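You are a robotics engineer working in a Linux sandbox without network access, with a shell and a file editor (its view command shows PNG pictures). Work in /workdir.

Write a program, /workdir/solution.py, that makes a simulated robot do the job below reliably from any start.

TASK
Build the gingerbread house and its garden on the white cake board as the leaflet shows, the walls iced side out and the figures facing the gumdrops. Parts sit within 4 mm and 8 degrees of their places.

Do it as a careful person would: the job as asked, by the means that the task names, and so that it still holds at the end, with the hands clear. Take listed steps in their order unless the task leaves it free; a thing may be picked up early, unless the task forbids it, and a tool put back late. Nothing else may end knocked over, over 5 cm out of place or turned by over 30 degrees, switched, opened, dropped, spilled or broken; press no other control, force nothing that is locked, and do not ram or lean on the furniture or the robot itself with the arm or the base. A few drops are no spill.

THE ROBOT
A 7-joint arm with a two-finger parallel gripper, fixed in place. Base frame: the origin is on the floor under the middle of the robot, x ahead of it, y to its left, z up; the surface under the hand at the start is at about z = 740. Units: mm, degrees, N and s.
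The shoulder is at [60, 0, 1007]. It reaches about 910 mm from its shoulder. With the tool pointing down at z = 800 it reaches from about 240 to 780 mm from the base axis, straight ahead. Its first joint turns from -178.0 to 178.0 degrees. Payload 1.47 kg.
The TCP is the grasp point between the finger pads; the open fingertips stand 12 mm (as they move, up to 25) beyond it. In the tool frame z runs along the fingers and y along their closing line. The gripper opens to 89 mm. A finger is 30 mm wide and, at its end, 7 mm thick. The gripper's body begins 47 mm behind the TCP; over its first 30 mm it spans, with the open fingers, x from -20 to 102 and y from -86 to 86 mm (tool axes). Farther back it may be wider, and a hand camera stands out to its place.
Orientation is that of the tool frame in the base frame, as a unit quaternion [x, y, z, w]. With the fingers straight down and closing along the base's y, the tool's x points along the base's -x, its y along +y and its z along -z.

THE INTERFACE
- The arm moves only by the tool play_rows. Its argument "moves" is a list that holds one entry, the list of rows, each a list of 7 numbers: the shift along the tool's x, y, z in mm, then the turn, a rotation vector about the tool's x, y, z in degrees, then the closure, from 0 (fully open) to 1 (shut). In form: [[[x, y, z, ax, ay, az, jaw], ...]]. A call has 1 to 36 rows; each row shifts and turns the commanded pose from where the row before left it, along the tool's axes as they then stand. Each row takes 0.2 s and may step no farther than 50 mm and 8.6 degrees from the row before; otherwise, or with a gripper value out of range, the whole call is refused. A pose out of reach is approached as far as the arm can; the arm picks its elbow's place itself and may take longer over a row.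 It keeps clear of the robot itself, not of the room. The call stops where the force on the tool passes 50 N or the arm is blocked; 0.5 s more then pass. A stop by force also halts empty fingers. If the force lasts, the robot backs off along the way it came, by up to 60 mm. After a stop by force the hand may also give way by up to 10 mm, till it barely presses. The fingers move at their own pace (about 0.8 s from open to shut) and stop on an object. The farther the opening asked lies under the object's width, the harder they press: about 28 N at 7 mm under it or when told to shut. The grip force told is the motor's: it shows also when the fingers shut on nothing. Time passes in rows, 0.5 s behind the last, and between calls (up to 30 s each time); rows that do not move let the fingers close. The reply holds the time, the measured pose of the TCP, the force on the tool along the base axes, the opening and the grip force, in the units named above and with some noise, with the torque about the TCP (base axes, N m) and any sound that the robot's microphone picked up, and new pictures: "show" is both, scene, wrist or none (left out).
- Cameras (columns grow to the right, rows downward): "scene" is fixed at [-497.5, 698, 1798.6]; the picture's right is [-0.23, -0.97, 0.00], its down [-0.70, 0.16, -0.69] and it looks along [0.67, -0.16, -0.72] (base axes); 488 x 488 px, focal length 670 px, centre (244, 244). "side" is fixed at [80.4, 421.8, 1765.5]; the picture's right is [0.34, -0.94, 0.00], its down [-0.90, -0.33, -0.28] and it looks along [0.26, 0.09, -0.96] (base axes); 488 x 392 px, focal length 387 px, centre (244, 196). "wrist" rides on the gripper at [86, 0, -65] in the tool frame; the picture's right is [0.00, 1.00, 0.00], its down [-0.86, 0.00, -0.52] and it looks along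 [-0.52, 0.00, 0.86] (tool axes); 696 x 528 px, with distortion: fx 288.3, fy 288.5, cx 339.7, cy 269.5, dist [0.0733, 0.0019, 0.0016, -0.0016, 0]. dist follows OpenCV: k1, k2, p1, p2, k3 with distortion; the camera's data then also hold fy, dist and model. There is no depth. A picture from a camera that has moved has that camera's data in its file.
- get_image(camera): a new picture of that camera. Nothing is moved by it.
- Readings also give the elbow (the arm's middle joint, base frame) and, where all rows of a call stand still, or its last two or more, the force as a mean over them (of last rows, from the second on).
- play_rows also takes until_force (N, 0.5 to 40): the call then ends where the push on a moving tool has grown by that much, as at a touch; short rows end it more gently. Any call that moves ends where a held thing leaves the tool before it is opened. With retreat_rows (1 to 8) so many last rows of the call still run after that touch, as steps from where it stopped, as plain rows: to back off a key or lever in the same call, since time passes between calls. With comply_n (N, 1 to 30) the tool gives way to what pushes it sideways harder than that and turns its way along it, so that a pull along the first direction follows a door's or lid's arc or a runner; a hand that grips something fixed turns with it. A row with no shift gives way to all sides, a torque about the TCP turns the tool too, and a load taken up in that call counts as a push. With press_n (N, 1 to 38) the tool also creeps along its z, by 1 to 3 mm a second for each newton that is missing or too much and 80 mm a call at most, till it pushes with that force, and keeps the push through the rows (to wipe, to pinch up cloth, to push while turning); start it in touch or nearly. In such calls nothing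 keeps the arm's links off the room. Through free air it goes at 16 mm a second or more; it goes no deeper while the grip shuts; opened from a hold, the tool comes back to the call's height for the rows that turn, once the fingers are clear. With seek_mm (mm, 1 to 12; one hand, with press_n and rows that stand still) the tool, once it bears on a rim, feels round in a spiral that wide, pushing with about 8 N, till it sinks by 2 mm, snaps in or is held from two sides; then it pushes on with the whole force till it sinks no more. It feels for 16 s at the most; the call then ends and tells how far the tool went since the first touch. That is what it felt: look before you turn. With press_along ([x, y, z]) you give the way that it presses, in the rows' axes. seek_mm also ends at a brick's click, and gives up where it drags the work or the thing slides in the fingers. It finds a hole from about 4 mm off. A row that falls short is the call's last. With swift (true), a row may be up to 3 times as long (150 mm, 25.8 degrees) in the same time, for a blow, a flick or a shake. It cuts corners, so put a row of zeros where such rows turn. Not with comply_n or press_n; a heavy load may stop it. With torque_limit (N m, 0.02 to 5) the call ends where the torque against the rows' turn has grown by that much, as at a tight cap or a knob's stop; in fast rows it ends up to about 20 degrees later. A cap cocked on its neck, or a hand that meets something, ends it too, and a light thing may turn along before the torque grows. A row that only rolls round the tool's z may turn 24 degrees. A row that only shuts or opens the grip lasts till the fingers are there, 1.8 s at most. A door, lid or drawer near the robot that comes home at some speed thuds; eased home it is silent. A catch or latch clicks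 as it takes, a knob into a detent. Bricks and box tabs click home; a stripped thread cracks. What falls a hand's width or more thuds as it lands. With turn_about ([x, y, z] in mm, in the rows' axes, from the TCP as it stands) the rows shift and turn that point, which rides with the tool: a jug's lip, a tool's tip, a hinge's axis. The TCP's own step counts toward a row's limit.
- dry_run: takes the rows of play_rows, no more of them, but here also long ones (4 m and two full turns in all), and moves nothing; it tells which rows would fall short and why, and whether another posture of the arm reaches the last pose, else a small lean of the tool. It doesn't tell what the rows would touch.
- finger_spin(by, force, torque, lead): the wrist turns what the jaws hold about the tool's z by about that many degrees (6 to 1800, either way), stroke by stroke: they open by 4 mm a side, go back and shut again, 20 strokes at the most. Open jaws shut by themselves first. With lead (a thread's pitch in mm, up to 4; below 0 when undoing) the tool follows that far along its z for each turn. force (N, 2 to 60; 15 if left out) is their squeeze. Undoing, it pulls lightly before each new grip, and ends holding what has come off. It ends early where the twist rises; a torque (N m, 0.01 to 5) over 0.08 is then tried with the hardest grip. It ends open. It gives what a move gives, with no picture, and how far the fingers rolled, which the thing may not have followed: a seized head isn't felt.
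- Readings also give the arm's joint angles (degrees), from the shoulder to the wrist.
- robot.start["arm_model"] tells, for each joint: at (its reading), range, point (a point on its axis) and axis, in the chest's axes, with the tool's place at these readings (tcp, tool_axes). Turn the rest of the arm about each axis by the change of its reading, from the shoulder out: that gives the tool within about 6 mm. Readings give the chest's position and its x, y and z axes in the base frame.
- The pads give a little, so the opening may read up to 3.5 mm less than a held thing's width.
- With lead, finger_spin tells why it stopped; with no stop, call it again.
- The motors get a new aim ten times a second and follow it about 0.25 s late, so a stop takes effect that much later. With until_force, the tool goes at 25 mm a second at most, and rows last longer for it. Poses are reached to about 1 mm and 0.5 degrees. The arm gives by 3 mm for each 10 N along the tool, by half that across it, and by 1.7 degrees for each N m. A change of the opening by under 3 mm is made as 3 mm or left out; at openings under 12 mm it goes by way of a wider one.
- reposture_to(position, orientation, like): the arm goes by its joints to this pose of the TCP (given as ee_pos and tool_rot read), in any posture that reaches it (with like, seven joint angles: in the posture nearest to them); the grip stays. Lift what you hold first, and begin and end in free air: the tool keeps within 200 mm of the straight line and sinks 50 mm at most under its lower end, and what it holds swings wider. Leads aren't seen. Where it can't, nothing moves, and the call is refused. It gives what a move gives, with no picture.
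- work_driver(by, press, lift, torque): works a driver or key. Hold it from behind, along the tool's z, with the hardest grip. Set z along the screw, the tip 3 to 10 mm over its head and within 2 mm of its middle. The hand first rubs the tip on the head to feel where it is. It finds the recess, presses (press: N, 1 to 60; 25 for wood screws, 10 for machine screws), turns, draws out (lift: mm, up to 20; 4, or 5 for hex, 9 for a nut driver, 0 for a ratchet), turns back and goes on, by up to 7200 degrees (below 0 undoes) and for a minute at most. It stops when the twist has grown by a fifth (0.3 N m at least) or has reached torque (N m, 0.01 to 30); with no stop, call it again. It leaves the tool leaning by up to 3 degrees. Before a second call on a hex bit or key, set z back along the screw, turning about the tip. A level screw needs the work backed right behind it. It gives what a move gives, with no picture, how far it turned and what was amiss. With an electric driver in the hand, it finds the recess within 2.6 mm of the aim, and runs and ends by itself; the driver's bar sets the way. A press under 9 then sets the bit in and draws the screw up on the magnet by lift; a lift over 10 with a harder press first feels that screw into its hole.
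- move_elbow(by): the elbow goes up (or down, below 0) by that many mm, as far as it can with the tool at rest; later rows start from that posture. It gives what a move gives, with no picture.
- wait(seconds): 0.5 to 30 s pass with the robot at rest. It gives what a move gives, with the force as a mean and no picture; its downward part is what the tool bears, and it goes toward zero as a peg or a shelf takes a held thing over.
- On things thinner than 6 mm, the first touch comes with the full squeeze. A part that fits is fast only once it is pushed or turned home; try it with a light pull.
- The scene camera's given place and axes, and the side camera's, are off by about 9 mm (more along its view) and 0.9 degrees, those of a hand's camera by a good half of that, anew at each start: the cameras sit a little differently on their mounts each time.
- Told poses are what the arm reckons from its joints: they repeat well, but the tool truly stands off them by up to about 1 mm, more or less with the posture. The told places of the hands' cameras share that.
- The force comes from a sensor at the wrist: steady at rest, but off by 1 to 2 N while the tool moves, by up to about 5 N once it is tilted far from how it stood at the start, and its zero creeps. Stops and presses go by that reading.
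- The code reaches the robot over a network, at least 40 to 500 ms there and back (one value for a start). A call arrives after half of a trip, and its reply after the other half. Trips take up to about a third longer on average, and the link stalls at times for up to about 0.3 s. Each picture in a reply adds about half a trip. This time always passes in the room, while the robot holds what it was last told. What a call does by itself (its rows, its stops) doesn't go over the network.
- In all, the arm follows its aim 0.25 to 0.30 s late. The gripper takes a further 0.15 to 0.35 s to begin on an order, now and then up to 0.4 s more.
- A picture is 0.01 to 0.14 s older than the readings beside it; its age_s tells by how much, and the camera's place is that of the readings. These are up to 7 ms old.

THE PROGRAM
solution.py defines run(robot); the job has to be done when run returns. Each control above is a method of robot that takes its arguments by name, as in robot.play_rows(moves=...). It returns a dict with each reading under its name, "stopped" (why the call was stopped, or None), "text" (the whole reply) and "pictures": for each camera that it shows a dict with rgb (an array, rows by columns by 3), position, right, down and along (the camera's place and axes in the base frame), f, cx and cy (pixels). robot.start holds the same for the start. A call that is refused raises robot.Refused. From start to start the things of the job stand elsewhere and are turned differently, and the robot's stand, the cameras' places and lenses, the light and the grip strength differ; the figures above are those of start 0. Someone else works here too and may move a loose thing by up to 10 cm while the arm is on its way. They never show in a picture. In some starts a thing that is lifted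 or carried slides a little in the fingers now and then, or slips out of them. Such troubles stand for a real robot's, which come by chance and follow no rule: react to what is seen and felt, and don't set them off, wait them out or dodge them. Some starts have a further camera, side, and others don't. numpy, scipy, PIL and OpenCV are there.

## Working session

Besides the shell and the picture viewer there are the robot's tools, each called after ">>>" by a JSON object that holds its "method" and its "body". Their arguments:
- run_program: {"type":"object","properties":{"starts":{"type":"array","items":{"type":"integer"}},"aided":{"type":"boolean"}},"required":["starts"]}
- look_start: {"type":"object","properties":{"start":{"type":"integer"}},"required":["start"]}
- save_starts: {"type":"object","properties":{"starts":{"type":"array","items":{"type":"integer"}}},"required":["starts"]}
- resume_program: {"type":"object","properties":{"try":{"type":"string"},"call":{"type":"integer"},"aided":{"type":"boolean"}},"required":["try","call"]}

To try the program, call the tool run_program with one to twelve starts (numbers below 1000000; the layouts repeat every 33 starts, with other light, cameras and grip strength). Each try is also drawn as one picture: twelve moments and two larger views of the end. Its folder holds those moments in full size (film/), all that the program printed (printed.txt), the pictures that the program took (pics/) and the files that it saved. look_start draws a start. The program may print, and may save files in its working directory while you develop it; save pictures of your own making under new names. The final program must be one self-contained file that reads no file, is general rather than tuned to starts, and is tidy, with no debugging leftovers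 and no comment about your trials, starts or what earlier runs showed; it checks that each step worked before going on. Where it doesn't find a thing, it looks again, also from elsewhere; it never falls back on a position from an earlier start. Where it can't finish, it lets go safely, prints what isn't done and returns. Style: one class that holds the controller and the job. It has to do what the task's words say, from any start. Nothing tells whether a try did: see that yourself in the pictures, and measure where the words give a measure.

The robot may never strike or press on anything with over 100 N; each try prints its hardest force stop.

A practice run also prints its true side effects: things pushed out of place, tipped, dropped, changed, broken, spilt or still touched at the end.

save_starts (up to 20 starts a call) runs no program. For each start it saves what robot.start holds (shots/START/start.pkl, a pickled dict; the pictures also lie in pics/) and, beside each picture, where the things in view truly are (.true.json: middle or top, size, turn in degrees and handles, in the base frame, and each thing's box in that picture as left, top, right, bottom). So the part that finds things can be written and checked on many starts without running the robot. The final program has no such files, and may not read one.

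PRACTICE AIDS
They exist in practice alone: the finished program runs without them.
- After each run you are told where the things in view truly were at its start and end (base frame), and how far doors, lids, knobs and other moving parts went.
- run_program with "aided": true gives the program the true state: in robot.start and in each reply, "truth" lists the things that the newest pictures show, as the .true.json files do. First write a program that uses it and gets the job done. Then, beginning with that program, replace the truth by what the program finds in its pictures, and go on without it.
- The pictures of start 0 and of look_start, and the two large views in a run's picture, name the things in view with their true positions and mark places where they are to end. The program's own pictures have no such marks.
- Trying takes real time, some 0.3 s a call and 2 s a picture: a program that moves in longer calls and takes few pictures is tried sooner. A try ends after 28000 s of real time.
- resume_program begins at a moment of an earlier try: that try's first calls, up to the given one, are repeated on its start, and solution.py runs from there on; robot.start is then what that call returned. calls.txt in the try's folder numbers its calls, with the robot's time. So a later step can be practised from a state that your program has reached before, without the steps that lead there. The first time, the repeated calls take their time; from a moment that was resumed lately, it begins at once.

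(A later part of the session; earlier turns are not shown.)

>>> {"method": "run_program", "body": {"starts": [124,86,70,71,72,73,74,75,76,77,78,79]}}

```text
start 124: the program ran to its end; ended at 1611 s after 534 calls; force stops 0; side effects: none; picture: runs/029_start124/film.png
truly, at the start (base frame, mm): slotted cake board middle [410.0, 382.0, 748.0], turned -45.0 degrees; back gable middle [235.0, 677.0, 804.0], turned -45.0 degrees; door gable middle [186.0, 627.0, 804.0], turned -45.0 degrees; gingerbread wall middle [121.0, 593.0, 779.0], turned -45.0 degrees; gingerbread wall middle [211.0, 503.0, 779.0], turned -45.0 degrees; gingerbread tree middle [330.0, 582.0, 786.0], turned -45.0 degrees; gingerbread tree middle [281.0, 532.0, 786.0], turned -45.0 degrees; gingerbread man middle [156.0, 467.0, 779.0], turned -45.0 degrees; gingerbread snowman middle [85.0, 537.0, 780.0], turned -45.0 degrees; roof slab middle [638.0, 256.0, 767.0], turned -45.0 degrees; roof slab middle [574.0, 192.0, 767.0], turned -45.0 degrees; long candy stick middle [523.0, 141.0, 768.0], turned 45.0 degrees; short candy stick middle [742.0, 170.0, 775.0], turned 135.0 degrees; short candy stick middle [709.0, 136.0, 775.0], turned 135.0 degrees; short candy stick middle [675.0, 102.0, 775.0], turned 135.0 degrees; short candy stick middle [641.0, 68.0, 775.0], turned 135.0 degrees
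truly, at the end (base frame, mm): slotted cake board middle [410.0, 382.0, 748.0], turned -45.0 degrees; back gable middle [473.0, 446.0, 804.0], turned 135.0 degrees; door gable middle [402.0, 375.0, 804.0], turned -45.0 degrees; gingerbread wall middle [476.0, 374.0, 779.0], turned 45.0 degrees; gingerbread wall middle [402.0, 446.0, 779.0], turned -135.0 degrees; gingerbread tree middle [501.0, 327.0, 786.0], turned -45.0 degrees; gingerbread tree middle [356.0, 472.0, 786.0], turned -45.0 degrees; gingerbread man middle [310.0, 411.0, 779.0], turned -45.0 degrees; gingerbread snowman middle [439.0, 282.0, 780.0], turned -45.0 degrees; roof slab middle [410.0, 439.0, 844.0], turned -135.0 degrees; roof slab middle [466.0, 382.0, 844.0], turned 45.0 degrees; long candy stick middle [439.0, 411.0, 869.0], turned 135.0 degrees; short candy stick middle [399.0, 320.0, 776.0], turned 120.0 degrees; short candy stick middle [348.0, 370.0, 776.0], turned 150.0 degrees; short candy stick middle [550.0, 366.0, 776.0], turned 165.0 degrees; short candy stick middle [394.0, 522.0, 776.0], turned 90.0 degrees
Not done: green gumdrop. Last trouble: the hand can't get at it.
cpu 365 calls 533 shots 248

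start 86: the program ran to its end; ended at 975 s after 399 calls; force stops 0; side effects: none; picture: runs/029_start86/film.png
truly, at the start (base frame, mm): slotted cake board middle [339.0, 382.0, 748.0], turned -45.0 degrees; back gable middle [165.0, 677.0, 804.0], turned -45.0 degrees; door gable middle [115.0, 627.0, 804.0], turned -45.0 degrees; gingerbread wall middle [50.0, 593.0, 779.0], turned -45.0 degrees; gingerbread wall middle [141.0, 503.0, 779.0], turned -45.0 degrees; gingerbread tree middle [260.0, 582.0, 786.0], turned -45.0 degrees; gingerbread tree middle [210.0, 532.0, 786.0], turned -45.0 degrees; gingerbread man middle [85.0, 467.0, 779.0], turned -45.0 degrees; gingerbread snowman middle [14.0, 537.0, 780.0], turned -45.0 degrees; roof slab middle [565.0, 290.0, 767.0], turned -32.0 degrees; roof slab middle [524.0, 167.0, 767.0], turned -40.0 degrees; long candy stick middle [477.0, 112.0, 768.0], turned 50.0 degrees; short candy stick middle [694.0, 159.0, 775.0], turned 140.0 degrees; short candy stick middle [663.0, 122.0, 775.0], turned 140.0 degrees; short candy stick middle [632.0, 85.0, 775.0], turned 140.0 degrees; short candy stick middle [601.0, 49.0, 775.0], turned 140.0 degrees
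truly, at the end (base frame, mm): slotted cake board middle [339.0, 382.0, 748.0], turned -45.0 degrees; back gable middle [403.0, 446.0, 804.0], turned 135.0 degrees; door gable middle [332.0, 375.0, 804.0], turned -45.0 degrees; gingerbread wall middle [403.0, 374.0, 779.0], turned 45.0 degrees; gingerbread wall middle [330.0, 446.0, 779.0], turned -135.0 degrees; gingerbread tree middle [429.0, 327.0, 786.0], turned -45.0 degrees; gingerbread tree middle [284.0, 472.0, 786.0], turned -45.0 degrees; gingerbread man middle [239.0, 411.0, 779.0], turned -45.0 degrees; gingerbread snowman middle [369.0, 282.0, 780.0], turned -45.0 degrees; roof slab middle [339.0, 438.0, 844.0], turned -135.0 degrees; roof slab middle [396.0, 382.0, 844.0], turned 45.0 degrees; long candy stick middle [367.0, 410.0, 869.0], turned -45.0 degrees; short candy stick middle [327.0, 320.0, 776.0], turned 90.0 degrees; short candy stick middle [277.0, 371.0, 776.0], turned 150.0 degrees; short candy stick middle [479.0, 367.0, 776.0], turned 167.0 degrees; short candy stick middle [324.0, 522.0, 776.0], turned 104.0 degrees
The house and its garden are built.
cpu 47 calls 397 shots 129

start 70: the program ran to its end; ended at 1230 s after 470 calls; force stops 0; side effects: none; picture: runs/029_start70/film.png
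truly, at the start (base frame, mm): slotted cake board middle [410.0, 453.0, 748.0], turned -45.0 degrees; back gable middle [235.0, 747.0, 804.0], turned -45.0 degrees; door gable middle [186.0, 698.0, 804.0], turned -45.0 degrees; gingerbread wall middle [121.0, 664.0, 779.0], turned -45.0 degrees; gingerbread wall middle [211.0, 573.0, 779.0], turned -45.0 degrees; gingerbread tree middle [330.0, 653.0, 786.0], turned -45.0 degrees; gingerbread tree middle [281.0, 603.0, 786.0], turned -45.0 degrees; gingerbread man middle [156.0, 537.0, 779.0], turned -45.0 degrees; gingerbread snowman middle [85.0, 608.0, 780.0], turned -45.0 degrees; roof slab middle [624.0, 331.0, 767.0], turned -38.0 degrees; roof slab middle [569.0, 259.0, 767.0], turned -38.0 degrees; long candy stick middle [524.0, 201.0, 768.0], turned 52.0 degrees; short candy stick middle [739.0, 259.0, 775.0], turned 142.0 degrees; short candy stick middle [709.0, 221.0, 775.0], turned 142.0 degrees; short candy stick middle [680.0, 183.0, 775.0], turned 142.0 degrees; short candy stick middle [651.0, 144.0, 775.0], turned 142.0 degrees
truly, at the end (base frame, mm): slotted cake board middle [410.0, 453.0, 748.0], turned -45.0 degrees; back gable middle [474.0, 516.0, 804.0], turned 135.0 degrees; door gable middle [403.0, 446.0, 804.0], turned -45.0 degrees; gingerbread wall middle [475.0, 444.0, 779.0], turned 45.0 degrees; gingerbread wall middle [402.0, 517.0, 779.0], turned -135.0 degrees; gingerbread tree middle [500.0, 398.0, 786.0], turned -45.0 degrees; gingerbread tree middle [355.0, 542.0, 786.0], turned -45.0 degrees; gingerbread man middle [310.0, 482.0, 779.0], turned -45.0 degrees; gingerbread snowman middle [439.0, 352.0, 780.0], turned -45.0 degrees; roof slab middle [466.0, 453.0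, 844.0], turned 45.0 degrees; roof slab middle [409.0, 509.0, 844.0], turned -135.0 degrees; long candy stick middle [437.0, 480.0, 869.0], turned -45.0 degrees; short candy stick middle [399.0, 390.0, 776.0], turned 149.0 degrees; short candy stick middle [348.0, 442.0, 776.0], turned 135.0 degrees; short candy stick middle [550.0, 437.0, 776.0], turned -165.0 degrees; short candy stick middle [395.0, 592.0, 776.0], turned 90.0 degrees
The house and its garden are built.
cpu 51 calls 469 shots 154

start 71: the program ran to its end; ended at 1050 s after 465 calls; force stops 0; side effects: none; picture: runs/029_start71/film.png
truly, at the start (base frame, mm): slotted cake board middle [375.0, 346.0, 748.0], turned -45.0 degrees; back gable middle [200.0, 641.0, 804.0], turned -45.0 degrees; door gable middle [151.0, 592.0, 804.0], turned -45.0 degrees; gingerbread wall middle [86.0, 558.0, 779.0], turned -45.0 degrees; gingerbread wall middle [176.0, 467.0, 779.0], turned -45.0 degrees; gingerbread tree middle [295.0, 547.0, 786.0], turned -45.0 degrees; gingerbread tree middle [245.0, 497.0, 786.0], turned -45.0 degrees; gingerbread man middle [120.0, 431.0, 779.0], turned -45.0 degrees; gingerbread snowman middle [50.0, 502.0, 780.0], turned -45.0 degrees; roof slab middle [617.0, 249.0, 767.0], turned -47.0 degrees; roof slab middle [551.0, 188.0, 767.0], turned -47.0 degrees; long candy stick middle [497.0, 138.0, 768.0], turned 43.0 degrees; short candy stick middle [718.0, 158.0, 775.0], turned 133.0 degrees; short candy stick middle [683.0, 126.0, 775.0], turned 133.0 degrees; short candy stick middle [648.0, 93.0, 775.0], turned 133.0 degrees; short candy stick middle [613.0, 61.0, 775.0], turned 133.0 degrees
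truly, at the end (base frame, mm): slotted cake board middle [375.0, 346.0, 748.0], turned -45.0 degrees; back gable middle [438.0, 411.0, 804.0], turned 135.0 degrees; door gable middle [367.0, 340.0, 804.0], turned -45.0 degrees; gingerbread wall middle [440.0, 339.0, 779.0], turned 45.0 degrees; gingerbread wall middle [366.0, 411.0, 779.0], turned -135.0 degrees; gingerbread tree middle [465.0, 291.0, 786.0], turned -45.0 degrees; gingerbread tree middle [320.0, 437.0, 786.0], turned -45.0 degrees; gingerbread man middle [275.0, 376.0, 779.0], turned -45.0 degrees; gingerbread snowman middle [404.0, 247.0, 780.0], turned -45.0 degrees; roof slab middle [374.0, 403.0, 844.0], turned -135.0 degrees; roof slab middle [431.0, 347.0, 844.0], turned 45.0 degrees; long candy stick middle [403.0, 375.0, 869.0], turned -45.0 degrees; short candy stick middle [363.0, 285.0, 776.0], turned -123.0 degrees; short candy stick middle [312.0, 335.0, 776.0], turned 42.0 degrees; short candy stick middle [515.0, 331.0, 776.0], turned 111.0 degrees; short candy stick middle [359.0, 487.0, 776.0], turned -180.0 degrees
The house and its garden are built.
cpu 50 calls 463 shots 149

start 72: the program ran to its end; ended at 1370 s after 513 calls; force stops 0; side effects: none; picture: runs/029_start72/film.png
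truly, at the start (base frame, mm): slotted cake board middle [460.0, 30.0, 748.0], turned -90.0 degrees; back gable middle [545.0, 362.0, 804.0], turned -90.0 degrees; door gable middle [475.0, 362.0, 804.0], turned -90.0 degrees; gingerbread wall middle [405.0, 384.0, 779.0], turned -90.0 degrees; gingerbread wall middle [405.0, 256.0, 779.0], turned -90.0 degrees; gingerbread tree middle [545.0, 228.0, 786.0], turned -90.0 degrees; gingerbread tree middle [475.0, 228.0, 786.0], turned -90.0 degrees; gingerbread man middle [340.0, 270.0, 779.0], turned -90.0 degrees; gingerbread snowman middle [340.0, 370.0, 780.0], turned -90.0 degrees; roof slab middle [532.0, -220.0, 767.0], turned -90.0 degrees; roof slab middle [442.0, -220.0, 767.0], turned -90.0 degrees; long candy stick middle [369.0, -220.0, 768.0], turned 0.0 degrees; short candy stick middle [545.0, -355.0, 775.0], turned 90.0 degrees; short candy stick middle [497.0, -355.0, 775.0], turned 90.0 degrees; short candy stick middle [449.0, -355.0, 775.0], turned 90.0 degrees; short candy stick middle [401.0, -355.0, 775.0], turned 90.0 degrees
truly, at the end (base frame, mm): slotted cake board middle [460.0, 30.0, 748.0], turned -90.0 degrees; back gable middle [550.0, 30.0, 804.0], turned 90.0 degrees; door gable middle [450.0, 29.0, 804.0], turned -90.0 degrees; gingerbread wall middle [501.0, -21.0, 779.0], turned 0.0 degrees; gingerbread wall middle [501.0, 82.0, 779.0], turned 180.0 degrees; gingerbread tree middle [485.0, -72.0, 786.0], turned -90.0 degrees; gingerbread tree middle [485.0, 133.0, 786.0], turned -90.0 degrees; gingerbread man middle [410.0, 122.0, 779.0], turned -90.0 degrees; gingerbread snowman middle [410.0, -62.0, 780.0], turned -90.0 degrees; roof slab middle [501.0, -10.0, 844.0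], turned 0.0 degrees; roof slab middle [501.0, 70.0, 844.0], turned -180.0 degrees; long candy stick middle [500.0, 30.0, 869.0], turned 90.0 degrees; short candy stick middle [409.0, -5.0, 776.0], turned 33.0 degrees; short candy stick middle [409.0, 67.0, 776.0], turned 89.0 degrees; short candy stick middle [548.0, -80.0, 776.0], turned 138.0 degrees; short candy stick middle [549.0, 140.0, 776.0], turned 76.0 degrees
The house and its garden are built.
cpu 53 calls 505 shots 154

start 73: the program ran to its end; ended at 1278 s after 491 calls; force stops 0; side effects: gh roof1 broken; picture: runs/029_start73/film.png
truly, at the start (base frame, mm): slotted cake board middle [348.0, 445.0, 748.0], turned -48.0 degrees; back gable middle [200.0, 783.0, 804.0], turned -45.0 degrees; door gable middle [151.0, 733.0, 804.0], turned -45.0 degrees; gingerbread wall middle [86.0, 699.0, 779.0], turned -45.0 degrees; gingerbread wall middle [176.0, 609.0, 779.0], turned -45.0 degrees; gingerbread tree middle [295.0, 688.0, 786.0], turned -45.0 degrees; gingerbread tree middle [245.0, 639.0, 786.0], turned -45.0 degrees; gingerbread man middle [120.0, 573.0, 779.0], turned -45.0 degrees; gingerbread snowman middle [50.0, 643.0, 780.0], turned -45.0 degrees; roof slab middle [638.0, 351.0, 767.0], turned -51.0 degrees; roof slab middle [569.0, 294.0, 767.0], turned -51.0 degrees; long candy stick middle [512.0, 248.0, 768.0], turned 39.0 degrees; short candy stick middle [734.0, 255.0, 775.0], turned 129.0 degrees; short candy stick middle [697.0, 225.0, 775.0], turned 129.0 degrees; short candy stick middle [660.0, 194.0, 775.0], turned 129.0 degrees; short candy stick middle [622.0, 164.0, 775.0], turned 129.0 degrees
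truly, at the end (base frame, mm): slotted cake board middle [348.0, 445.0, 748.0], turned -48.0 degrees; back gable middle [414.0, 505.0, 804.0], turned 132.0 degrees; door gable middle [340.0, 438.0, 804.0], turned -48.0 degrees; gingerbread wall middle [415.0, 431.0, 779.0], turned 42.0 degrees; gingerbread wall middle [343.0, 510.0, 779.0], turned -138.0 degrees; gingerbread tree middle [436.0, 386.0, 786.0], turned -48.0 degrees; gingerbread tree middle [298.0, 537.0, 786.0], turned -48.0 degrees; gingerbread man middle [249.0, 479.0, 779.0], turned -48.0 degrees; gingerbread snowman middle [372.0, 343.0, 780.0], turned -48.0 degrees; roof slab middle [351.0, 502.0, 844.0], turned -138.0 degrees; roof slab middle [-15269.0, 2964.0, -59991.0], turned 42.0 degrees; long candy stick middle [414.0, 420.0, 817.0], turned -48.0 degrees; short candy stick middle [334.0, 383.0, 776.0], turned 132.0 degrees; short candy stick middle [285.0, 436.0, 776.0], turned -123.0 degrees; short candy stick middle [487.0, 422.0, 776.0], turned 87.0 degrees; short candy stick middle [340.0, 585.0, 776.0], turned 73.0 degrees
Not done: right roof slab, ridge stick. Last trouble: the hand can't get at it.
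cpu 62 calls 490 shots 186

start 74: the program ran to its end; ended at 991 s after 430 calls; force stops 0; side effects: none; picture: runs/029_start74/film.png
truly, at the start (base frame, mm): slotted cake board middle [339.0, 453.0, 748.0], turned -45.0 degrees; back gable middle [165.0, 747.0, 804.0], turned -45.0 degrees; door gable middle [115.0, 698.0, 804.0], turned -45.0 degrees; gingerbread wall middle [50.0, 664.0, 779.0], turned -45.0 degrees; gingerbread wall middle [141.0, 573.0, 779.0], turned -45.0 degrees; gingerbread tree middle [260.0, 653.0, 786.0], turned -45.0 degrees; gingerbread tree middle [210.0, 603.0, 786.0], turned -45.0 degrees; gingerbread man middle [85.0, 537.0, 779.0], turned -45.0 degrees; gingerbread snowman middle [14.0, 608.0, 780.0], turned -45.0 degrees; roof slab middle [578.0, 328.0, 767.0], turned -44.0 degrees; roof slab middle [515.0, 264.0, 767.0], turned -44.0 degrees; long candy stick middle [464.0, 211.0, 768.0], turned 46.0 degrees; short candy stick middle [684.0, 243.0, 775.0], turned 136.0 degrees; short candy stick middle [650.0, 209.0, 775.0], turned 136.0 degrees; short candy stick middle [617.0, 175.0, 775.0], turned 136.0 degrees; short candy stick middle [583.0, 140.0, 775.0], turned 136.0 degrees
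truly, at the end (base frame, mm): slotted cake board middle [339.0, 453.0, 748.0], turned -45.0 degrees; back gable middle [403.0, 516.0, 804.0], turned 135.0 degrees; door gable middle [332.0, 445.0, 804.0], turned -45.0 degrees; gingerbread wall middle [404.0, 444.0, 779.0], turned 45.0 degrees; gingerbread wall middle [331.0, 516.0, 779.0], turned -135.0 degrees; gingerbread tree middle [429.0, 397.0, 786.0], turned -45.0 degrees; gingerbread tree middle [285.0, 543.0, 786.0], turned -45.0 degrees; gingerbread man middle [239.0, 482.0, 779.0], turned -45.0 degrees; gingerbread snowman middle [369.0, 352.0, 780.0], turned -45.0 degrees; roof slab middle [339.0, 509.0, 844.0], turned -135.0 degrees; roof slab middle [396.0, 453.0, 844.0], turned 45.0 degrees; long candy stick middle [368.0, 481.0, 869.0], turned -45.0 degrees; short candy stick middle [329.0, 390.0, 776.0], turned 90.0 degrees; short candy stick middle [278.0, 441.0, 776.0], turned 120.0 degrees; short candy stick middle [480.0, 437.0, 776.0], turned -180.0 degrees; short candy stick middle [324.0, 592.0, 776.0], turned 105.0 degrees
The house and its garden are built.
cpu 49 calls 430 shots 140

start 75: the program ran to its end; ended at 1017 s after 424 calls; force stops 0; side effects: none; picture: runs/029_start75/film.png
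truly, at the start (base frame, mm): slotted cake board middle [375.0, 417.0, 748.0], turned -45.0 degrees; back gable middle [200.0, 712.0, 804.0], turned -45.0 degrees; door gable middle [151.0, 663.0, 804.0], turned -45.0 degrees; gingerbread wall middle [86.0, 629.0, 779.0], turned -45.0 degrees; gingerbread wall middle [176.0, 538.0, 779.0], turned -45.0 degrees; gingerbread tree middle [295.0, 617.0, 786.0], turned -45.0 degrees; gingerbread tree middle [245.0, 568.0, 786.0], turned -45.0 degrees; gingerbread man middle [120.0, 502.0, 779.0], turned -45.0 degrees; gingerbread snowman middle [50.0, 573.0, 780.0], turned -45.0 degrees; roof slab middle [598.0, 368.0, 765.0], turned 134.0 degrees; roof slab middle [539.0, 228.0, 767.0], turned -45.0 degrees; long candy stick middle [487.0, 176.0, 768.0], turned 45.0 degrees; short candy stick middle [707.0, 205.0, 775.0], turned 135.0 degrees; short candy stick middle [673.0, 171.0, 775.0], turned 135.0 degrees; short candy stick middle [639.0, 137.0, 775.0], turned 135.0 degrees; short candy stick middle [605.0, 103.0, 775.0], turned 135.0 degrees
truly, at the end (base frame, mm): slotted cake board middle [375.0, 417.0, 748.0], turned -45.0 degrees; back gable middle [438.0, 481.0, 804.0], turned 135.0 degrees; door gable middle [367.0, 410.0, 804.0], turned -45.0 degrees; gingerbread wall middle [439.0, 409.0, 779.0], turned 45.0 degrees; gingerbread wall middle [366.0, 481.0, 779.0], turned -135.0 degrees; gingerbread tree middle [465.0, 362.0, 786.0], turned -45.0 degrees; gingerbread tree middle [320.0, 507.0, 786.0], turned -45.0 degrees; gingerbread man middle [275.0, 447.0, 779.0], turned -45.0 degrees; gingerbread snowman middle [404.0, 317.0, 780.0], turned -45.0 degrees; roof slab middle [375.0, 474.0,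 844.0], turned -135.0 degrees; roof slab middle [432.0, 418.0, 844.0], turned 45.0 degrees; long candy stick middle [403.0, 445.0, 869.0], turned 135.0 degrees; short candy stick middle [364.0, 355.0, 776.0], turned 90.0 degrees; short candy stick middle [313.0, 407.0, 776.0], turned 148.0 degrees; short candy stick middle [515.0, 402.0, 776.0], turned 165.0 degrees; short candy stick middle [359.0, 558.0, 776.0], turned 90.0 degrees
The house and its garden are built.
cpu 47 calls 424 shots 138

start 76: the program ran to its end; ended at 1224 s after 466 calls; force stops 0; side effects: none; picture: runs/029_start76/film.png
truly, at the start (base frame, mm): slotted cake board middle [410.0, 453.0, 748.0], turned -45.0 degrees; back gable middle [235.0, 747.0, 804.0], turned -45.0 degrees; door gable middle [186.0, 698.0, 804.0], turned -45.0 degrees; gingerbread wall middle [121.0, 664.0, 779.0], turned -45.0 degrees; gingerbread wall middle [211.0, 573.0, 779.0], turned -45.0 degrees; gingerbread tree middle [330.0, 653.0, 786.0], turned -45.0 degrees; gingerbread tree middle [281.0, 603.0, 786.0], turned -45.0 degrees; gingerbread man middle [156.0, 537.0, 779.0], turned -45.0 degrees; gingerbread snowman middle [85.0, 608.0, 780.0], turned -45.0 degrees; roof slab middle [633.0, 367.0, 767.0], turned -47.0 degrees; roof slab middle [588.0, 273.0, 767.0], turned -43.0 degrees; long candy stick middle [538.0, 220.0, 768.0], turned 47.0 degrees; short candy stick middle [757.0, 255.0, 775.0], turned 137.0 degrees; short candy stick middle [724.0, 220.0, 775.0], turned 137.0 degrees; short candy stick middle [691.0, 185.0, 775.0], turned 137.0 degrees; short candy stick middle [658.0, 150.0, 775.0], turned 137.0 degrees
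truly, at the end (base frame, mm): slotted cake board middle [410.0, 453.0, 748.0], turned -45.0 degrees; back gable middle [473.0, 516.0, 804.0], turned 135.0 degrees; door gable middle [403.0, 445.0, 804.0], turned -45.0 degrees; gingerbread wall middle [475.0, 445.0, 779.0], turned 45.0 degrees; gingerbread wall middle [402.0, 517.0, 779.0], turned -135.0 degrees; gingerbread tree middle [500.0, 397.0, 786.0], turned -45.0 degrees; gingerbread tree middle [355.0, 543.0, 786.0], turned -45.0 degrees; gingerbread man middle [310.0, 482.0, 779.0], turned -45.0 degrees; gingerbread snowman middle [439.0, 352.0, 780.0], turned -45.0 degrees; roof slab middle [410.0, 510.0, 844.0], turned -135.0 degrees; roof slab middle [467.0, 453.0, 844.0], turned 45.0 degrees; long candy stick middle [438.0, 481.0, 869.0], turned -45.0 degrees; short candy stick middle [399.0, 390.0, 776.0], turned 149.0 degrees; short candy stick middle [348.0, 441.0, 776.0], turned 121.0 degrees; short candy stick middle [551.0, 437.0, 776.0], turned 180.0 degrees; short candy stick middle [395.0, 593.0, 776.0], turned 90.0 degrees
The house and its garden are built.
cpu 48 calls 466 shots 135

start 77: the program ran to its end; ended at 964 s after 460 calls; force stops 0; side effects: none; picture: runs/029_start77/film.png
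truly, at the start (base frame, mm): slotted cake board middle [375.0, 417.0, 748.0], turned -45.0 degrees; back gable middle [200.0, 712.0, 804.0], turned -45.0 degrees; door gable middle [151.0, 663.0, 804.0], turned -45.0 degrees; gingerbread wall middle [86.0, 629.0, 779.0], turned -45.0 degrees; gingerbread wall middle [176.0, 538.0, 779.0], turned -45.0 degrees; gingerbread tree middle [295.0, 617.0, 786.0], turned -45.0 degrees; gingerbread tree middle [245.0, 568.0, 786.0], turned -45.0 degrees; gingerbread man middle [120.0, 502.0, 779.0], turned -45.0 degrees; gingerbread snowman middle [49.0, 573.0, 780.0], turned -45.0 degrees; roof slab middle [564.0, 374.0, 767.0], turned -38.0 degrees; roof slab middle [539.0, 228.0, 767.0], turned -45.0 degrees; long candy stick middle [487.0, 176.0, 768.0], turned 45.0 degrees; short candy stick middle [707.0, 205.0, 775.0], turned 135.0 degrees; short candy stick middle [673.0, 171.0, 775.0], turned 135.0 degrees; short candy stick middle [639.0, 137.0, 775.0], turned 135.0 degrees; short candy stick middle [605.0, 103.0, 775.0], turned 135.0 degrees
truly, at the end (base frame, mm): slotted cake board middle [375.0, 417.0, 748.0], turned -45.0 degrees; back gable middle [439.0, 481.0, 804.0], turned 135.0 degrees; door gable middle [367.0, 410.0, 804.0], turned -45.0 degrees; gingerbread wall middle [439.0, 408.0, 779.0], turned 45.0 degrees; gingerbread wall middle [367.0, 483.0, 779.0], turned -135.0 degrees; gingerbread tree middle [465.0, 363.0, 786.0], turned -45.0 degrees; gingerbread tree middle [320.0, 507.0, 786.0], turned -45.0 degrees; gingerbread man middle [275.0, 447.0, 779.0], turned -45.0 degrees; gingerbread snowman middle [404.0, 317.0, 780.0], turned -45.0 degrees; roof slab middle [375.0, 474.0,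 844.0], turned -136.0 degrees; roof slab middle [432.0, 418.0, 844.0], turned 44.0 degrees; long candy stick middle [403.0, 446.0, 869.0], turned -46.0 degrees; short candy stick middle [364.0, 354.0, 776.0], turned 90.0 degrees; short candy stick middle [313.0, 405.0, 776.0], turned 135.0 degrees; short candy stick middle [515.0, 402.0, 776.0], turned -179.0 degrees; short candy stick middle [359.0, 558.0, 776.0], turned 105.0 degrees
The house and its garden are built.
cpu 43 calls 460 shots 128

start 78: the program ran to its end; ended at 1042 s after 465 calls; force stops 0; side effects: none; picture: runs/029_start78/film.png
truly, at the start (base frame, mm): slotted cake board middle [445.0, 417.0, 748.0], turned -45.0 degrees; back gable middle [271.0, 712.0, 804.0], turned -45.0 degrees; door gable middle [221.0, 663.0, 804.0], turned -45.0 degrees; gingerbread wall middle [156.0, 629.0, 779.0], turned -45.0 degrees; gingerbread wall middle [247.0, 538.0, 779.0], turned -45.0 degrees; gingerbread tree middle [366.0, 617.0, 786.0], turned -45.0 degrees; gingerbread tree middle [316.0, 568.0, 786.0], turned -45.0 degrees; gingerbread man middle [191.0, 502.0, 779.0], turned -45.0 degrees; gingerbread snowman middle [120.0, 573.0, 780.0], turned -45.0 degrees; roof slab middle [685.0, 317.0, 767.0], turned -39.0 degrees; roof slab middle [628.0, 247.0, 767.0], turned -39.0 degrees; long candy stick middle [582.0, 191.0, 768.0], turned 51.0 degrees; short candy stick middle [798.0, 242.0, 775.0], turned 141.0 degrees; short candy stick middle [767.0, 205.0, 775.0], turned 141.0 degrees; short candy stick middle [737.0, 168.0, 775.0], turned 141.0 degrees; short candy stick middle [707.0, 130.0, 775.0], turned 141.0 degrees
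truly, at the end (base frame, mm): slotted cake board middle [445.0, 417.0, 748.0], turned -45.0 degrees; back gable middle [509.0, 481.0, 804.0], turned 135.0 degrees; door gable middle [438.0, 410.0, 804.0], turned -45.0 degrees; gingerbread wall middle [510.0, 409.0, 779.0], turned 45.0 degrees; gingerbread wall middle [437.0, 481.0, 779.0], turned -135.0 degrees; gingerbread tree middle [535.0, 362.0, 786.0], turned -45.0 degrees; gingerbread tree middle [390.0, 507.0, 786.0], turned -45.0 degrees; gingerbread man middle [345.0, 446.0, 779.0], turned -45.0 degrees; gingerbread snowman middle [475.0, 317.0, 780.0], turned -45.0 degrees; roof slab middle [446.0, 474.0, 844.0], turned -135.0 degrees; roof slab middle [502.0, 417.0, 844.0], turned 45.0 degrees; long candy stick middle [473.0, 445.0, 869.0], turned 135.0 degrees; short candy stick middle [434.0, 355.0, 776.0], turned -165.0 degrees; short candy stick middle [383.0, 406.0, 776.0], turned 165.0 degrees; short candy stick middle [585.0, 402.0, 776.0], turned 165.0 degrees; short candy stick middle [430.0, 557.0, 776.0], turned 89.0 degrees
The house and its garden are built.
cpu 49 calls 464 shots 151

start 79: the program ran to its end; ended at 1251 s after 509 calls; force stops 0; side effects: none; picture: runs/029_start79/film.png
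truly, at the start (base frame, mm): slotted cake board middle [375.0, 342.0, 748.0], turned -44.0 degrees; back gable middle [200.0, 641.0, 804.0], turned -45.0 degrees; door gable middle [151.0, 592.0, 804.0], turned -45.0 degrees; gingerbread wall middle [86.0, 558.0, 779.0], turned -45.0 degrees; gingerbread wall middle [176.0, 467.0, 779.0], turned -45.0 degrees; gingerbread tree middle [295.0, 547.0, 786.0], turned -45.0 degrees; gingerbread tree middle [245.0, 497.0, 786.0], turned -45.0 degrees; gingerbread man middle [120.0, 431.0, 779.0], turned -45.0 degrees; gingerbread snowman middle [50.0, 502.0, 780.0], turned -45.0 degrees; roof slab middle [564.0, 291.0, 767.0], turned -46.0 degrees; roof slab middle [542.0, 155.0, 767.0], turned -44.0 degrees; long candy stick middle [491.0, 102.0, 768.0], turned 46.0 degrees; short candy stick middle [711.0, 134.0, 775.0], turned 136.0 degrees; short candy stick middle [677.0, 100.0, 775.0], turned 136.0 degrees; short candy stick middle [644.0, 66.0, 775.0], turned 136.0 degrees; short candy stick middle [610.0, 31.0, 775.0], turned 136.0 degrees
truly, at the end (base frame, mm): slotted cake board middle [375.0, 342.0, 748.0], turned -44.0 degrees; back gable middle [439.0, 406.0, 804.0], turned 136.0 degrees; door gable middle [369.0, 335.0, 804.0], turned -44.0 degrees; gingerbread wall middle [441.0, 335.0, 779.0], turned 46.0 degrees; gingerbread wall middle [366.0, 407.0, 779.0], turned -134.0 degrees; gingerbread tree middle [467.0, 289.0, 786.0], turned -44.0 degrees; gingerbread tree middle [319.0, 431.0, 786.0], turned -44.0 degrees; gingerbread man middle [275.0, 370.0, 779.0], turned -44.0 degrees; gingerbread snowman middle [406.0, 242.0, 780.0], turned -44.0 degrees; roof slab middle [375.0, 399.0, 844.0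], turned -134.0 degrees; roof slab middle [433.0, 343.0, 844.0], turned 46.0 degrees; long candy stick middle [404.0, 371.0, 869.0], turned -44.0 degrees; short candy stick middle [364.0, 280.0, 776.0], turned 91.0 degrees; short candy stick middle [313.0, 330.0, 776.0], turned 123.0 degrees; short candy stick middle [516.0, 328.0, 776.0], turned -177.0 degrees; short candy stick middle [358.0, 482.0, 776.0], turned 91.0 degrees
The house and its garden are built.
cpu 49 calls 505 shots 144
```

```bash
cd /workdir; grep -n -i "crash\|heard" runs/029_start73/log.txt | head; awk '/== right roof slab 0/,/== back left post 0/' runs/029_start73/log.txt | grep -v spots | cut -c1-190 | head -70
```

```text
387:[418 1075s] TEXT ['the wrist leant on something, up to 21 N', 'heard: crash']
[103 296s] == right roof slab 0
[103 296s]   grasp right roof slab 2.04 side 87.14 tilt 0.19 span 513.61 room 9.12 [ 0.   -0.   33.42] 
[105 303s]   measure right roof slab [568.66 294.   755.94] [ 0.47 -0.38 -0.14] [ 0.67  0.32 -0.04] 0.92 (0.9775160681618564, 185)
[107 308s]   down [ 0.19  0.02 -0.14] None [0.1, -0.1, 0.6]
[109 311s]   grip 19.2 22.0 8.7
[110 313s]   lifted 6.8 [-0.5, 0.5, -0.3]
[110 313s]   place right roof slab board side -180.0 tilt 40.2 room 19.07 lean 40.0 834.72
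[111 318s]   hold 0.09 [ 0.22 -0.02  0.13] [ 0.03  0.   -0.02] loose 0.95 [ 0.16 -0.28  4.21] [ 0.26 -0.26 -0.  ] 7.4
[111 318s] SLID
[111 318s]   refresh board [-0.09 -0.14 -0.08] [ 0.01 -0.   -0.03] 0.98
[112 319s]   hold 0.95 [0.05 0.33 0.36] [-0.22 -0.02 -0.03] loose 0.96 [0.04 0.3  0.41] [-0.25 -0.04 -0.04] 6.8
[112 319s]   refresh board [-0.18  0.46 -0.12] [ 0.01 -0.    0.01] 0.98
[116 327s]   laid [ 0.23 -0.53  0.17] STOP [-0.5, 0.4, 0.0]
[119 334s]   refresh board [ 0.11 -0.07  0.27] [ 0.01 -0.01  0.02] 0.98
[119 334s]   tight right roof slab [ 0.71 -0.01  0.08] [ 0.16 -0.01  0.04] 0.82 loose 0.82
[119 334s]   CHECK right roof slab [ 0.71 -0.01  0.08] [ 0.16 -0.01  0.04] 0.82
[119 334s] == left roof slab 0
[119 334s]   grasp left roof slab 1.87 side 177.14 tilt 0.58 span 604.84 room 8.42 [ 0.   -0.   33.42] 
[121 339s]   measure left roof slab [638.77 351.42 756.27] [ 0.51 -0.5   0.68] [-0.23  0.51  0.08] 0.92 (0.9008775416767804, 162)
[123 344s]   down [0.26 0.05 0.19] None [-0.5, 0.3, 0.6]
[125 348s]   grip 19.2 21.5 7.6
[126 349s]   lifted 8.3 [-0.5, 0.1, -0.6]
[126 349s]   place left roof slab board side 90.1 tilt 40.0 room 17.73 lean 40.0 834.8
[127 355s]   hold 0.77 [-0.1   0.17  0.3 ] [-0.09 -0.36  0.06] loose 0.86 [-0.77  0.12  0.57] [-0.09 -0.48  0.15] 8.1
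[127 355s]   refresh board [ 0.1  -0.36 -0.19] [-0.  0.  0.] 0.94
[130 361s]   laid [ 0.44 -0.19  1.1 ] STOP [-0.3, 0.4, -0.3]
[133 368s]   refresh board [-0.07  0.05 -0.07] [-0.01 -0.   -0.01] 0.96
[133 368s]   tight left roof slab [ 0.44  0.13 -0.16] [ 0.03 -0.08 -0.05] 0.94 loose 0.94
[133 368s]   CHECK left roof slab [ 0.44  0.13 -0.16] [ 0.03 -0.08 -0.05] 0.94
[133 368s] == inspect
[135 376s]   refresh board [0.05 0.23 0.04] [ 0.01  0.   -0.02] 0.98
[135 376s]   tight back gable [-0.21  0.63  0.23] [-0.17  0.63  0.28] 0.84 loose 0.87
[135 376s]   CHECK back gable [-0.21  0.63  0.23] [-0.17  0.63  0.28] 0.84
[135 376s]   tight right roof slab [ 0.62  0.46 -0.12] [0.44 0.   0.17] 0.93 loose 0.93
[135 376s]   CHECK right roof slab [ 0.62  0.46 -0.12] [0.44 0.   0.17] 0.93
[135 376s]   tight left roof slab [0.28 0.06 0.29] [-0.08 -0.04  0.03] 0.83 loose 0.83
[135 376s]   CHECK left roof slab [0.28 0.06 0.29] [-0.08 -0.04  0.03] 0.83
[135 376s] == ridge stick 0
[135 376s]   grasp ridge stick 2.24 side 177.17 tilt 0.0 span 441.13 room 8.96 [-0.   -0.   21.88] 
[136 379s]   refresh tray [ 0.11 -0.22  0.43] [ 0.02 -0.    0.01] 0.95
[137 381s]   measure ridge stick [512.61 247.71 767.91] [ 0.44  0.06 -0.46] [-0.    0.4   0.05] 0.92 False
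[139 386s]   down [-0.06  0.08  0.49] None [-0.2, 0.2, 0.6]
[141 388s]   grip 9.7 11.6 11.3
[142 390s]   lifted 11.8 [-0.4, 0.4, 0.2]
[142 390s]   place ridge stick board side 90.0 tilt 0.22 room 4.22 lean 0.0 868.6
[143 395s]   hold 0.72 [ 0.29 -0.02  0.1 ] [ 0.   -0.02 -0.01] loose 0.75 [ 0.16 -0.07  1.15] [0.01 0.73 0.03] 11.1
[143 395s]   refresh board [-0.12 -0.05 -0.1 ] [0.   0.   0.06] 0.97
[147 402s]   laid [-0.44 -0.16  1.8 ] STOP [-0.1, 0.1, 0.8]
[150 407s]   refresh board [0.1  0.14 0.17] [0.   0.01 0.  ] 0.98
[150 407s]   tight ridge stick [0.73 0.38 0.01] [-0.   -0.1  -0.06] 0.94 loose 0.93
[150 407s]   CHECK ridge stick [0.73 0.38 0.01] [-0.   -0.1  -0.06] 0.94
[150 407s] == back left post 0
```

```bash
cd /workdir && awk '/== green gumdrop 0/,/== green gumdrop 3/' runs/029_start124/log.txt | cut -c1-190 | head -40;  grep -n -E "LOST|ERROR|FIND|PULL|NUDGE|squared|heard" runs/029_*/log.txt | grep -v -E "start124|start73" | cut -c1-150
```

```text
[369 876s] == green gumdrop 0
[371 884s]   gumdrop green gumdrop [379.4  170.22  -6.66] axis [-0.25 -0.97 -0.05] 0.88 next 0.67
[371 884s]   grasp green gumdrop 33.3 side 89.99 tilt 45.0 span 610.11 room 1.62 [-8.   -0.   21.46] 22.76
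[371 884s]   grasp green gumdrop 56.73 side 105.0 tilt 45.0 span 623.68 room 1.69 [-8.   -0.   21.46] 44.0
[371 884s]   NUDGE [31.47 31.47 -0.  ] 48.36 0.25 1.05
[374 905s]   nudged [8.41 0.39 0.31] stopped in row 5: the force on the tool changed by as much as was asked; the commanded pose now lies on the row's line, as far along as the tool got
[375 907s] == green gumdrop 1
[377 912s]   gumdrop green gumdrop [381.61 175.35  -7.03] axis [-0.25 -0.97  0.  ] 0.86 next 0.66
[377 912s]   grasp green gumdrop 59.17 side 105.0 tilt 60.0 span 639.16 room 2.41 [-10.    -0.    21.46] 44.0
[377 912s]   NUDGE [29.75 51.53  0.  ] 44.81 0.65 0.9
[380 936s]   nudged [12.59  2.91  0.44] stopped in row 7: the force on the tool changed by as much as was asked; the commanded pose now lies on the row's line, as far along as the tool got
[381 938s] == green gumdrop 2
[383 946s]   gumdrop green gumdrop [383.36 181.92  -7.72] axis [-0.2  -0.98 -0.04] 0.84 next 0.8
[383 946s] FIND green gumdrop
[384 961s]   spots green gumdrop [(0.7, array([383., 181.,  -6.]))]
[386 966s]   gumdrop green gumdrop [383.53 181.32  -6.96] axis [-0.21 -0.98 -0.03] 0.89 next 0.64
[386 966s] == green gumdrop 3
[443 1171s] == green gumdrop 0
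[445 1179s]   gumdrop green gumdrop [383.25 181.32  -7.41] axis [-0.2  -0.98 -0.08] 0.89 next 0.6
[445 1179s] FIND green gumdrop
[446 1193s]   spots green gumdrop [(0.71, array([384., 181.,  -6.]))]
[448 1198s]   gumdrop green gumdrop [383.53 181.01  -6.67] axis [-0.21 -0.98 -0.04] 0.89 next 0.6
[448 1198s] == green gumdrop 1
[450 1203s]   gumdrop green gumdrop [383.72 181.04  -6.75] axis [-0.21 -0.98 -0.05] 0.87 next 0.64
[450 1203s] FIND green gumdrop
[451 1218s]   spots green gumdrop [(0.73, array([384., 181.,  -6.]))]
[453 1223s]   gumdrop green gumdrop [383.49 181.08  -7.3 ] axis [-0.2  -0.98 -0.04] 0.88 next 0.64
[453 1223s] == green gumdrop 2
[455 1228s]   gumdrop green gumdrop [383.77 180.93  -7.17] axis [-0.22 -0.97 -0.05] 0.85 next 0.62
[455 1228s] FIND green gumdrop
[456 1242s]   spots green gumdrop [(0.71, array([384., 181.,  -6.]))]
[458 1248s]   gumdrop green gumdrop [383.59 181.    -7.19] axis [-0.21 -0.98 -0.04] 0.9 next 0.64
[458 1248s] == green gumdrop 3
[489 1396s] == green gumdrop 0
[491 1402s]   gumdrop green gumdrop [383.11 181.16  -6.89] axis [-0.19 -0.98 -0.07] 0.87 next 0.62
[491 1402s] FIND green gumdrop
[492 1416s]   spots green gumdrop [(0.74, array([384., 181.,  -6.]))]
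[494 1421s]   gumdrop green gumdrop [383.63 180.79  -7.67] axis [-0.22 -0.97 -0.06] 0.79 next 0.61
[494 1421s] == green gumdrop 1
[496 1426s]   gumdrop green gumdrop [383.69 181.05  -7.22] axis [-0.21 -0.98 -0.04] 0.89 next 0.65
runs/029_start71/log.txt:181:[203 478s] LOST stopped in row 9: the held thing left the tool; the commanded pose is now the measured one ['heard: thud'
runs/029_start71/log.txt:182:[203 478s] ERROR it slipped out of the fingers ['  File "solution.py", line 649, in route', '  File "solution.py", line 6
runs/029_start71/log.txt:184:[203 478s] FIND front left post
runs/029_start71/log.txt:193:[215 510s]   squared [0.12 0.04 0.51] [-57.86 -46.14   0.  ]
runs/029_start72/log.txt:312:[378 1012s]   PULL [  0.03 -20.     0.  ]
runs/029_start75/log.txt:274:[322 768s] FIND red gumdrop
runs/029_start78/log.txt:104:[120 293s] FIND right roof slab
runs/029_start79/log.txt:133:[161 410s] LOST stopped in row 4: the held thing left the tool; the commanded pose is now the measured one ['stopped in r
runs/029_start79/log.txt:134:[161 410s] ERROR it slipped out of the fingers ['  File "solution.py", line 649, in route', '  File "solution.py", line 6
runs/029_start79/log.txt:136:[161 410s] FIND left roof slab
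runs/029_start79/log.txt:349:[432 1051s] LOST stopped in row 7: the held thing left the tool; the commanded pose is now the measured one ['stopped in 
runs/029_start79/log.txt:350:[432 1051s] ERROR it slipped out of the fingers ['  File "solution.py", line 649, in route', '  File "solution.py", line 
runs/029_start79/log.txt:352:[432 1051s] FIND yellow gumdrop
```

```bash
cd /workdir && sed -n '360,398p' runs/029_start73/log.txt | cut -c1-200; sed -n '416,421p' runs/029_start73/calls.txt | cut -c1-400; grep -h "leant on" runs/0*/log.txt | head; sed -n 178,196p runs/029_start71/log.txt | cut -c1-200
```

```text
[396 1020s]   gumdrop purple gumdrop [ 224.52 -130.97   -6.53] axis [-0.07  0.99 -0.11] 0.9 next 0.59
[396 1020s]   grasp purple gumdrop 33.21 side 94.27 tilt 0.0 span 315.11 room 3.6 [-0.    0.   18.96] 30.67
[397 1026s]   measure purple gumdrop [401.47 190.37 749.12] [0.07 0.04 0.07] [-0.16  0.73 -0.  ] 0.92 (0.9808007449746896, 46)
[399 1030s]   down [-0.8  -0.02  0.18] None [-0.2, -0.3, 0.3]
[401 1033s]   grip 16.2 18.8 7.1
[402 1035s]   lifted 6.9 [-0.3, -0.3, -0.1]
[402 1035s]   place purple gumdrop tray side 165.0 tilt 0.0 room 3.35 lean 97.43 765.29
[403 1039s]   hold 0.41 [-0.12 -0.1  -0.13] [ 0.01 -0.01 -0.  ] loose 0.64 [-1.32 -0.26  0.15] [ 0.03  0.38 -0.01] 6.1
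[403 1039s] SLID
[403 1039s]   refresh tray [ 0.11 -0.27 -0.06] [ 0.   -0.01 -0.  ] 0.95
[404 1040s]   hold 0.83 [0.16 0.05 0.18] [-0.    0.02  0.  ] loose 0.81 [-0.02  0.03  0.47] [-0.   -0.12 -0.  ] 7.4
[404 1040s]   refresh tray [-0.15  0.67  0.15] [ 0.01 -0.01 -0.  ] 0.95
[407 1046s]   laid [ 0.13  0.1  -0.15] None [0.0, -0.2, 0.2]
[409 1050s] == purple gumdrop 1
[411 1056s]   gumdrop purple gumdrop [288.8   44.8    8.82] axis [-0.97  0.25 -0.04] 0.79 next 0.44
[411 1056s]   refresh tray [-0.14 -0.24 -0.22] [ 0.01  0.   -0.02] 0.97
[411 1056s]   grasp purple gumdrop 27.98 side -14.76 tilt 60.0 span 562.8 room 1.83 [-10.    -0.    21.46] 19.41
[412 1064s]   measure purple gumdrop [574.91 260.53 764.55] [-0.01 -0.    0.  ] [-0.06 -0.16  0.  ] 0.84 (0.9423278296608766, 46)
[414 1069s] TEXT ['the wrist leant on something, up to 10 N']
[414 1069s] OFF [ 2.5  -0.64 -1.96] [ 0.33 -0.17  0.28] [95.3, 93.7, -79.6, 85.3, 31.4, 68.9, 90.7]
[414 1069s]   down [ 2.5  -0.62 -1.99] None [-0.4, -0.9, -0.3]
[415 1070s] TEXT ['the wrist leant on something, up to 12 N']
[415 1070s] OFF [ 2.3  -0.9  -2.07] [ 0.31 -0.33  0.38] [95.3, 93.7, -79.6, 85.3, 31.4, 68.8, 90.7]
[416 1072s] TEXT ['the wrist leant on something, up to 12 N']
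[416 1072s] OFF [ 2.34 -1.07 -2.02] [-0.02  0.04  0.39] [95.3, 93.7, -79.6, 85.3, 31.4, 68.8, 90.7]
[417 1073s] TEXT ['the wrist leant on something, up to 17 N']
[417 1073s] OFF [ 3.11 -1.51 -2.13] [0.51 0.1  0.36] [94.8, 93.8, -79.7, 84.4, 31.0, 69.7, 91.1]
[418 1075s] TEXT ['the wrist leant on something, up to 21 N', 'heard: crash']
[423 1083s]   grip 16.2 18.3 7.6
[424 1084s]   lifted 8.5 [-0.4, -0.8, -0.6]
[424 1084s]   place purple gumdrop tray side -15.0 tilt 10.0 room 3.43 lean 22.7 767.9
[425 1088s]   hold 0.34 [0.19 0.01 0.22] [-0.    0.06 -0.  ] loose 0.69 [0.2  0.06 1.07] [-0.   -0.06 -0.01] 8.3
[425 1088s] SLID
[425 1088s]   refresh tray [ 0.7  -0.86  0.13] [0.   0.   0.15] 0.95
[426 1090s]   hold 0.71 [0.04 0.05 0.05] [-0.    0.01 -0.01] loose 0.71 [-0.15  0.04  0.33] [-0.   -0.17 -0.01] 7.7
[426 1090s]   refresh tray [-0.01  0.01 -0.17] [-0.    0.01  0.02] 0.95
[429 1096s]   laid [ 0.2  -0.43 -0.68] STOP [0.0, -0.9, 0.9]
[431 1100s] == purple gumdrop 2
[433 1107s]   gumdrop purple gumdrop [294.08  42.29   9.67] axis [0.02 0.03 1.  ] 0.8 next 0.6
416 1071.8 s play_rows
417 1073.1 s play_rows
418 1075.1 s play_rows
419 1076.3 s play_rows
420 1077.6 s play_rows
421 1079.6 s play_rows
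[374 883s] TEXT ['the wrist leant on something, up to 20 N']
[375 884s] TEXT ['the wrist leant on something, up to 20 N']
[414 1069s] TEXT ['the wrist leant on something, up to 10 N']
[415 1070s] TEXT ['the wrist leant on something, up to 12 N']
[416 1072s] TEXT ['the wrist leant on something, up to 12 N']
[417 1073s] TEXT ['the wrist leant on something, up to 17 N']
[418 1075s] TEXT ['the wrist leant on something, up to 21 N', 'heard: crash']
[202 476s]   lifted 7.4 [0.0, -0.5, -0.1]
[202 476s]   place front left post board side 90.0 tilt 9.82 room 9.18 lean 0.0 746.62
[202 476s] tight way -1.38 2.12
[203 478s] LOST stopped in row 9: the held thing left the tool; the commanded pose is now the measured one ['heard: thud', 'stopped in row 9: the held thing left the tool; the commanded pose is now th
[203 478s] ERROR it slipped out of the fingers ['  File "solution.py", line 649, in route', '  File "solution.py", line 615, in move', '  File "solution.py", line 599, in play']
[203 478s] == front left post 1
[203 478s] FIND front left post
[204 480s]   spots front left post [(0.58, array([258.,  11.,   6.])), (0.26, array([245., -15.,   6.]))]
[206 485s]   stick [(array([252.,  -2.,   6.]), 0.92), (array([252.,  -2.,   6.]), 0.92)]
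[206 485s]   grasp front left post 7.1 side 64.03 tilt 30.0 span 596.64 room 1.3 [-30.46   0.    46.41] 
[208 491s]   measure front left post [522.9  156.59 762.86] [-0.24  0.17  0.02] [-0.16 -0.26  0.  ] 0.9 False
[210 496s]   down [-0.13  0.14 -0.46] None [0.3, -0.2, 0.2]
[212 498s]   grip 9.7 11.5 5.1
[213 499s]   lifted 5.1 [-0.4, -0.7, -0.6]
[213 499s] tight way -3.45 8.69
[215 510s]   squared [0.12 0.04 0.51] [-57.86 -46.14   0.  ]
[216 511s]   place front left post board side 30.0 tilt 59.91 room 9.02 lean 0.0 746.62
[217 512s]   hold 0.0 [-0.  0.  0.] [0. 0. 0.] loose 0.0 [-0.  0.  0.] [0. 0. 0.] 5.6
[217 512s]   refresh board [-0.46  0.37  0.04] [ 0.   -0.01 -0.  ] 0.96
```

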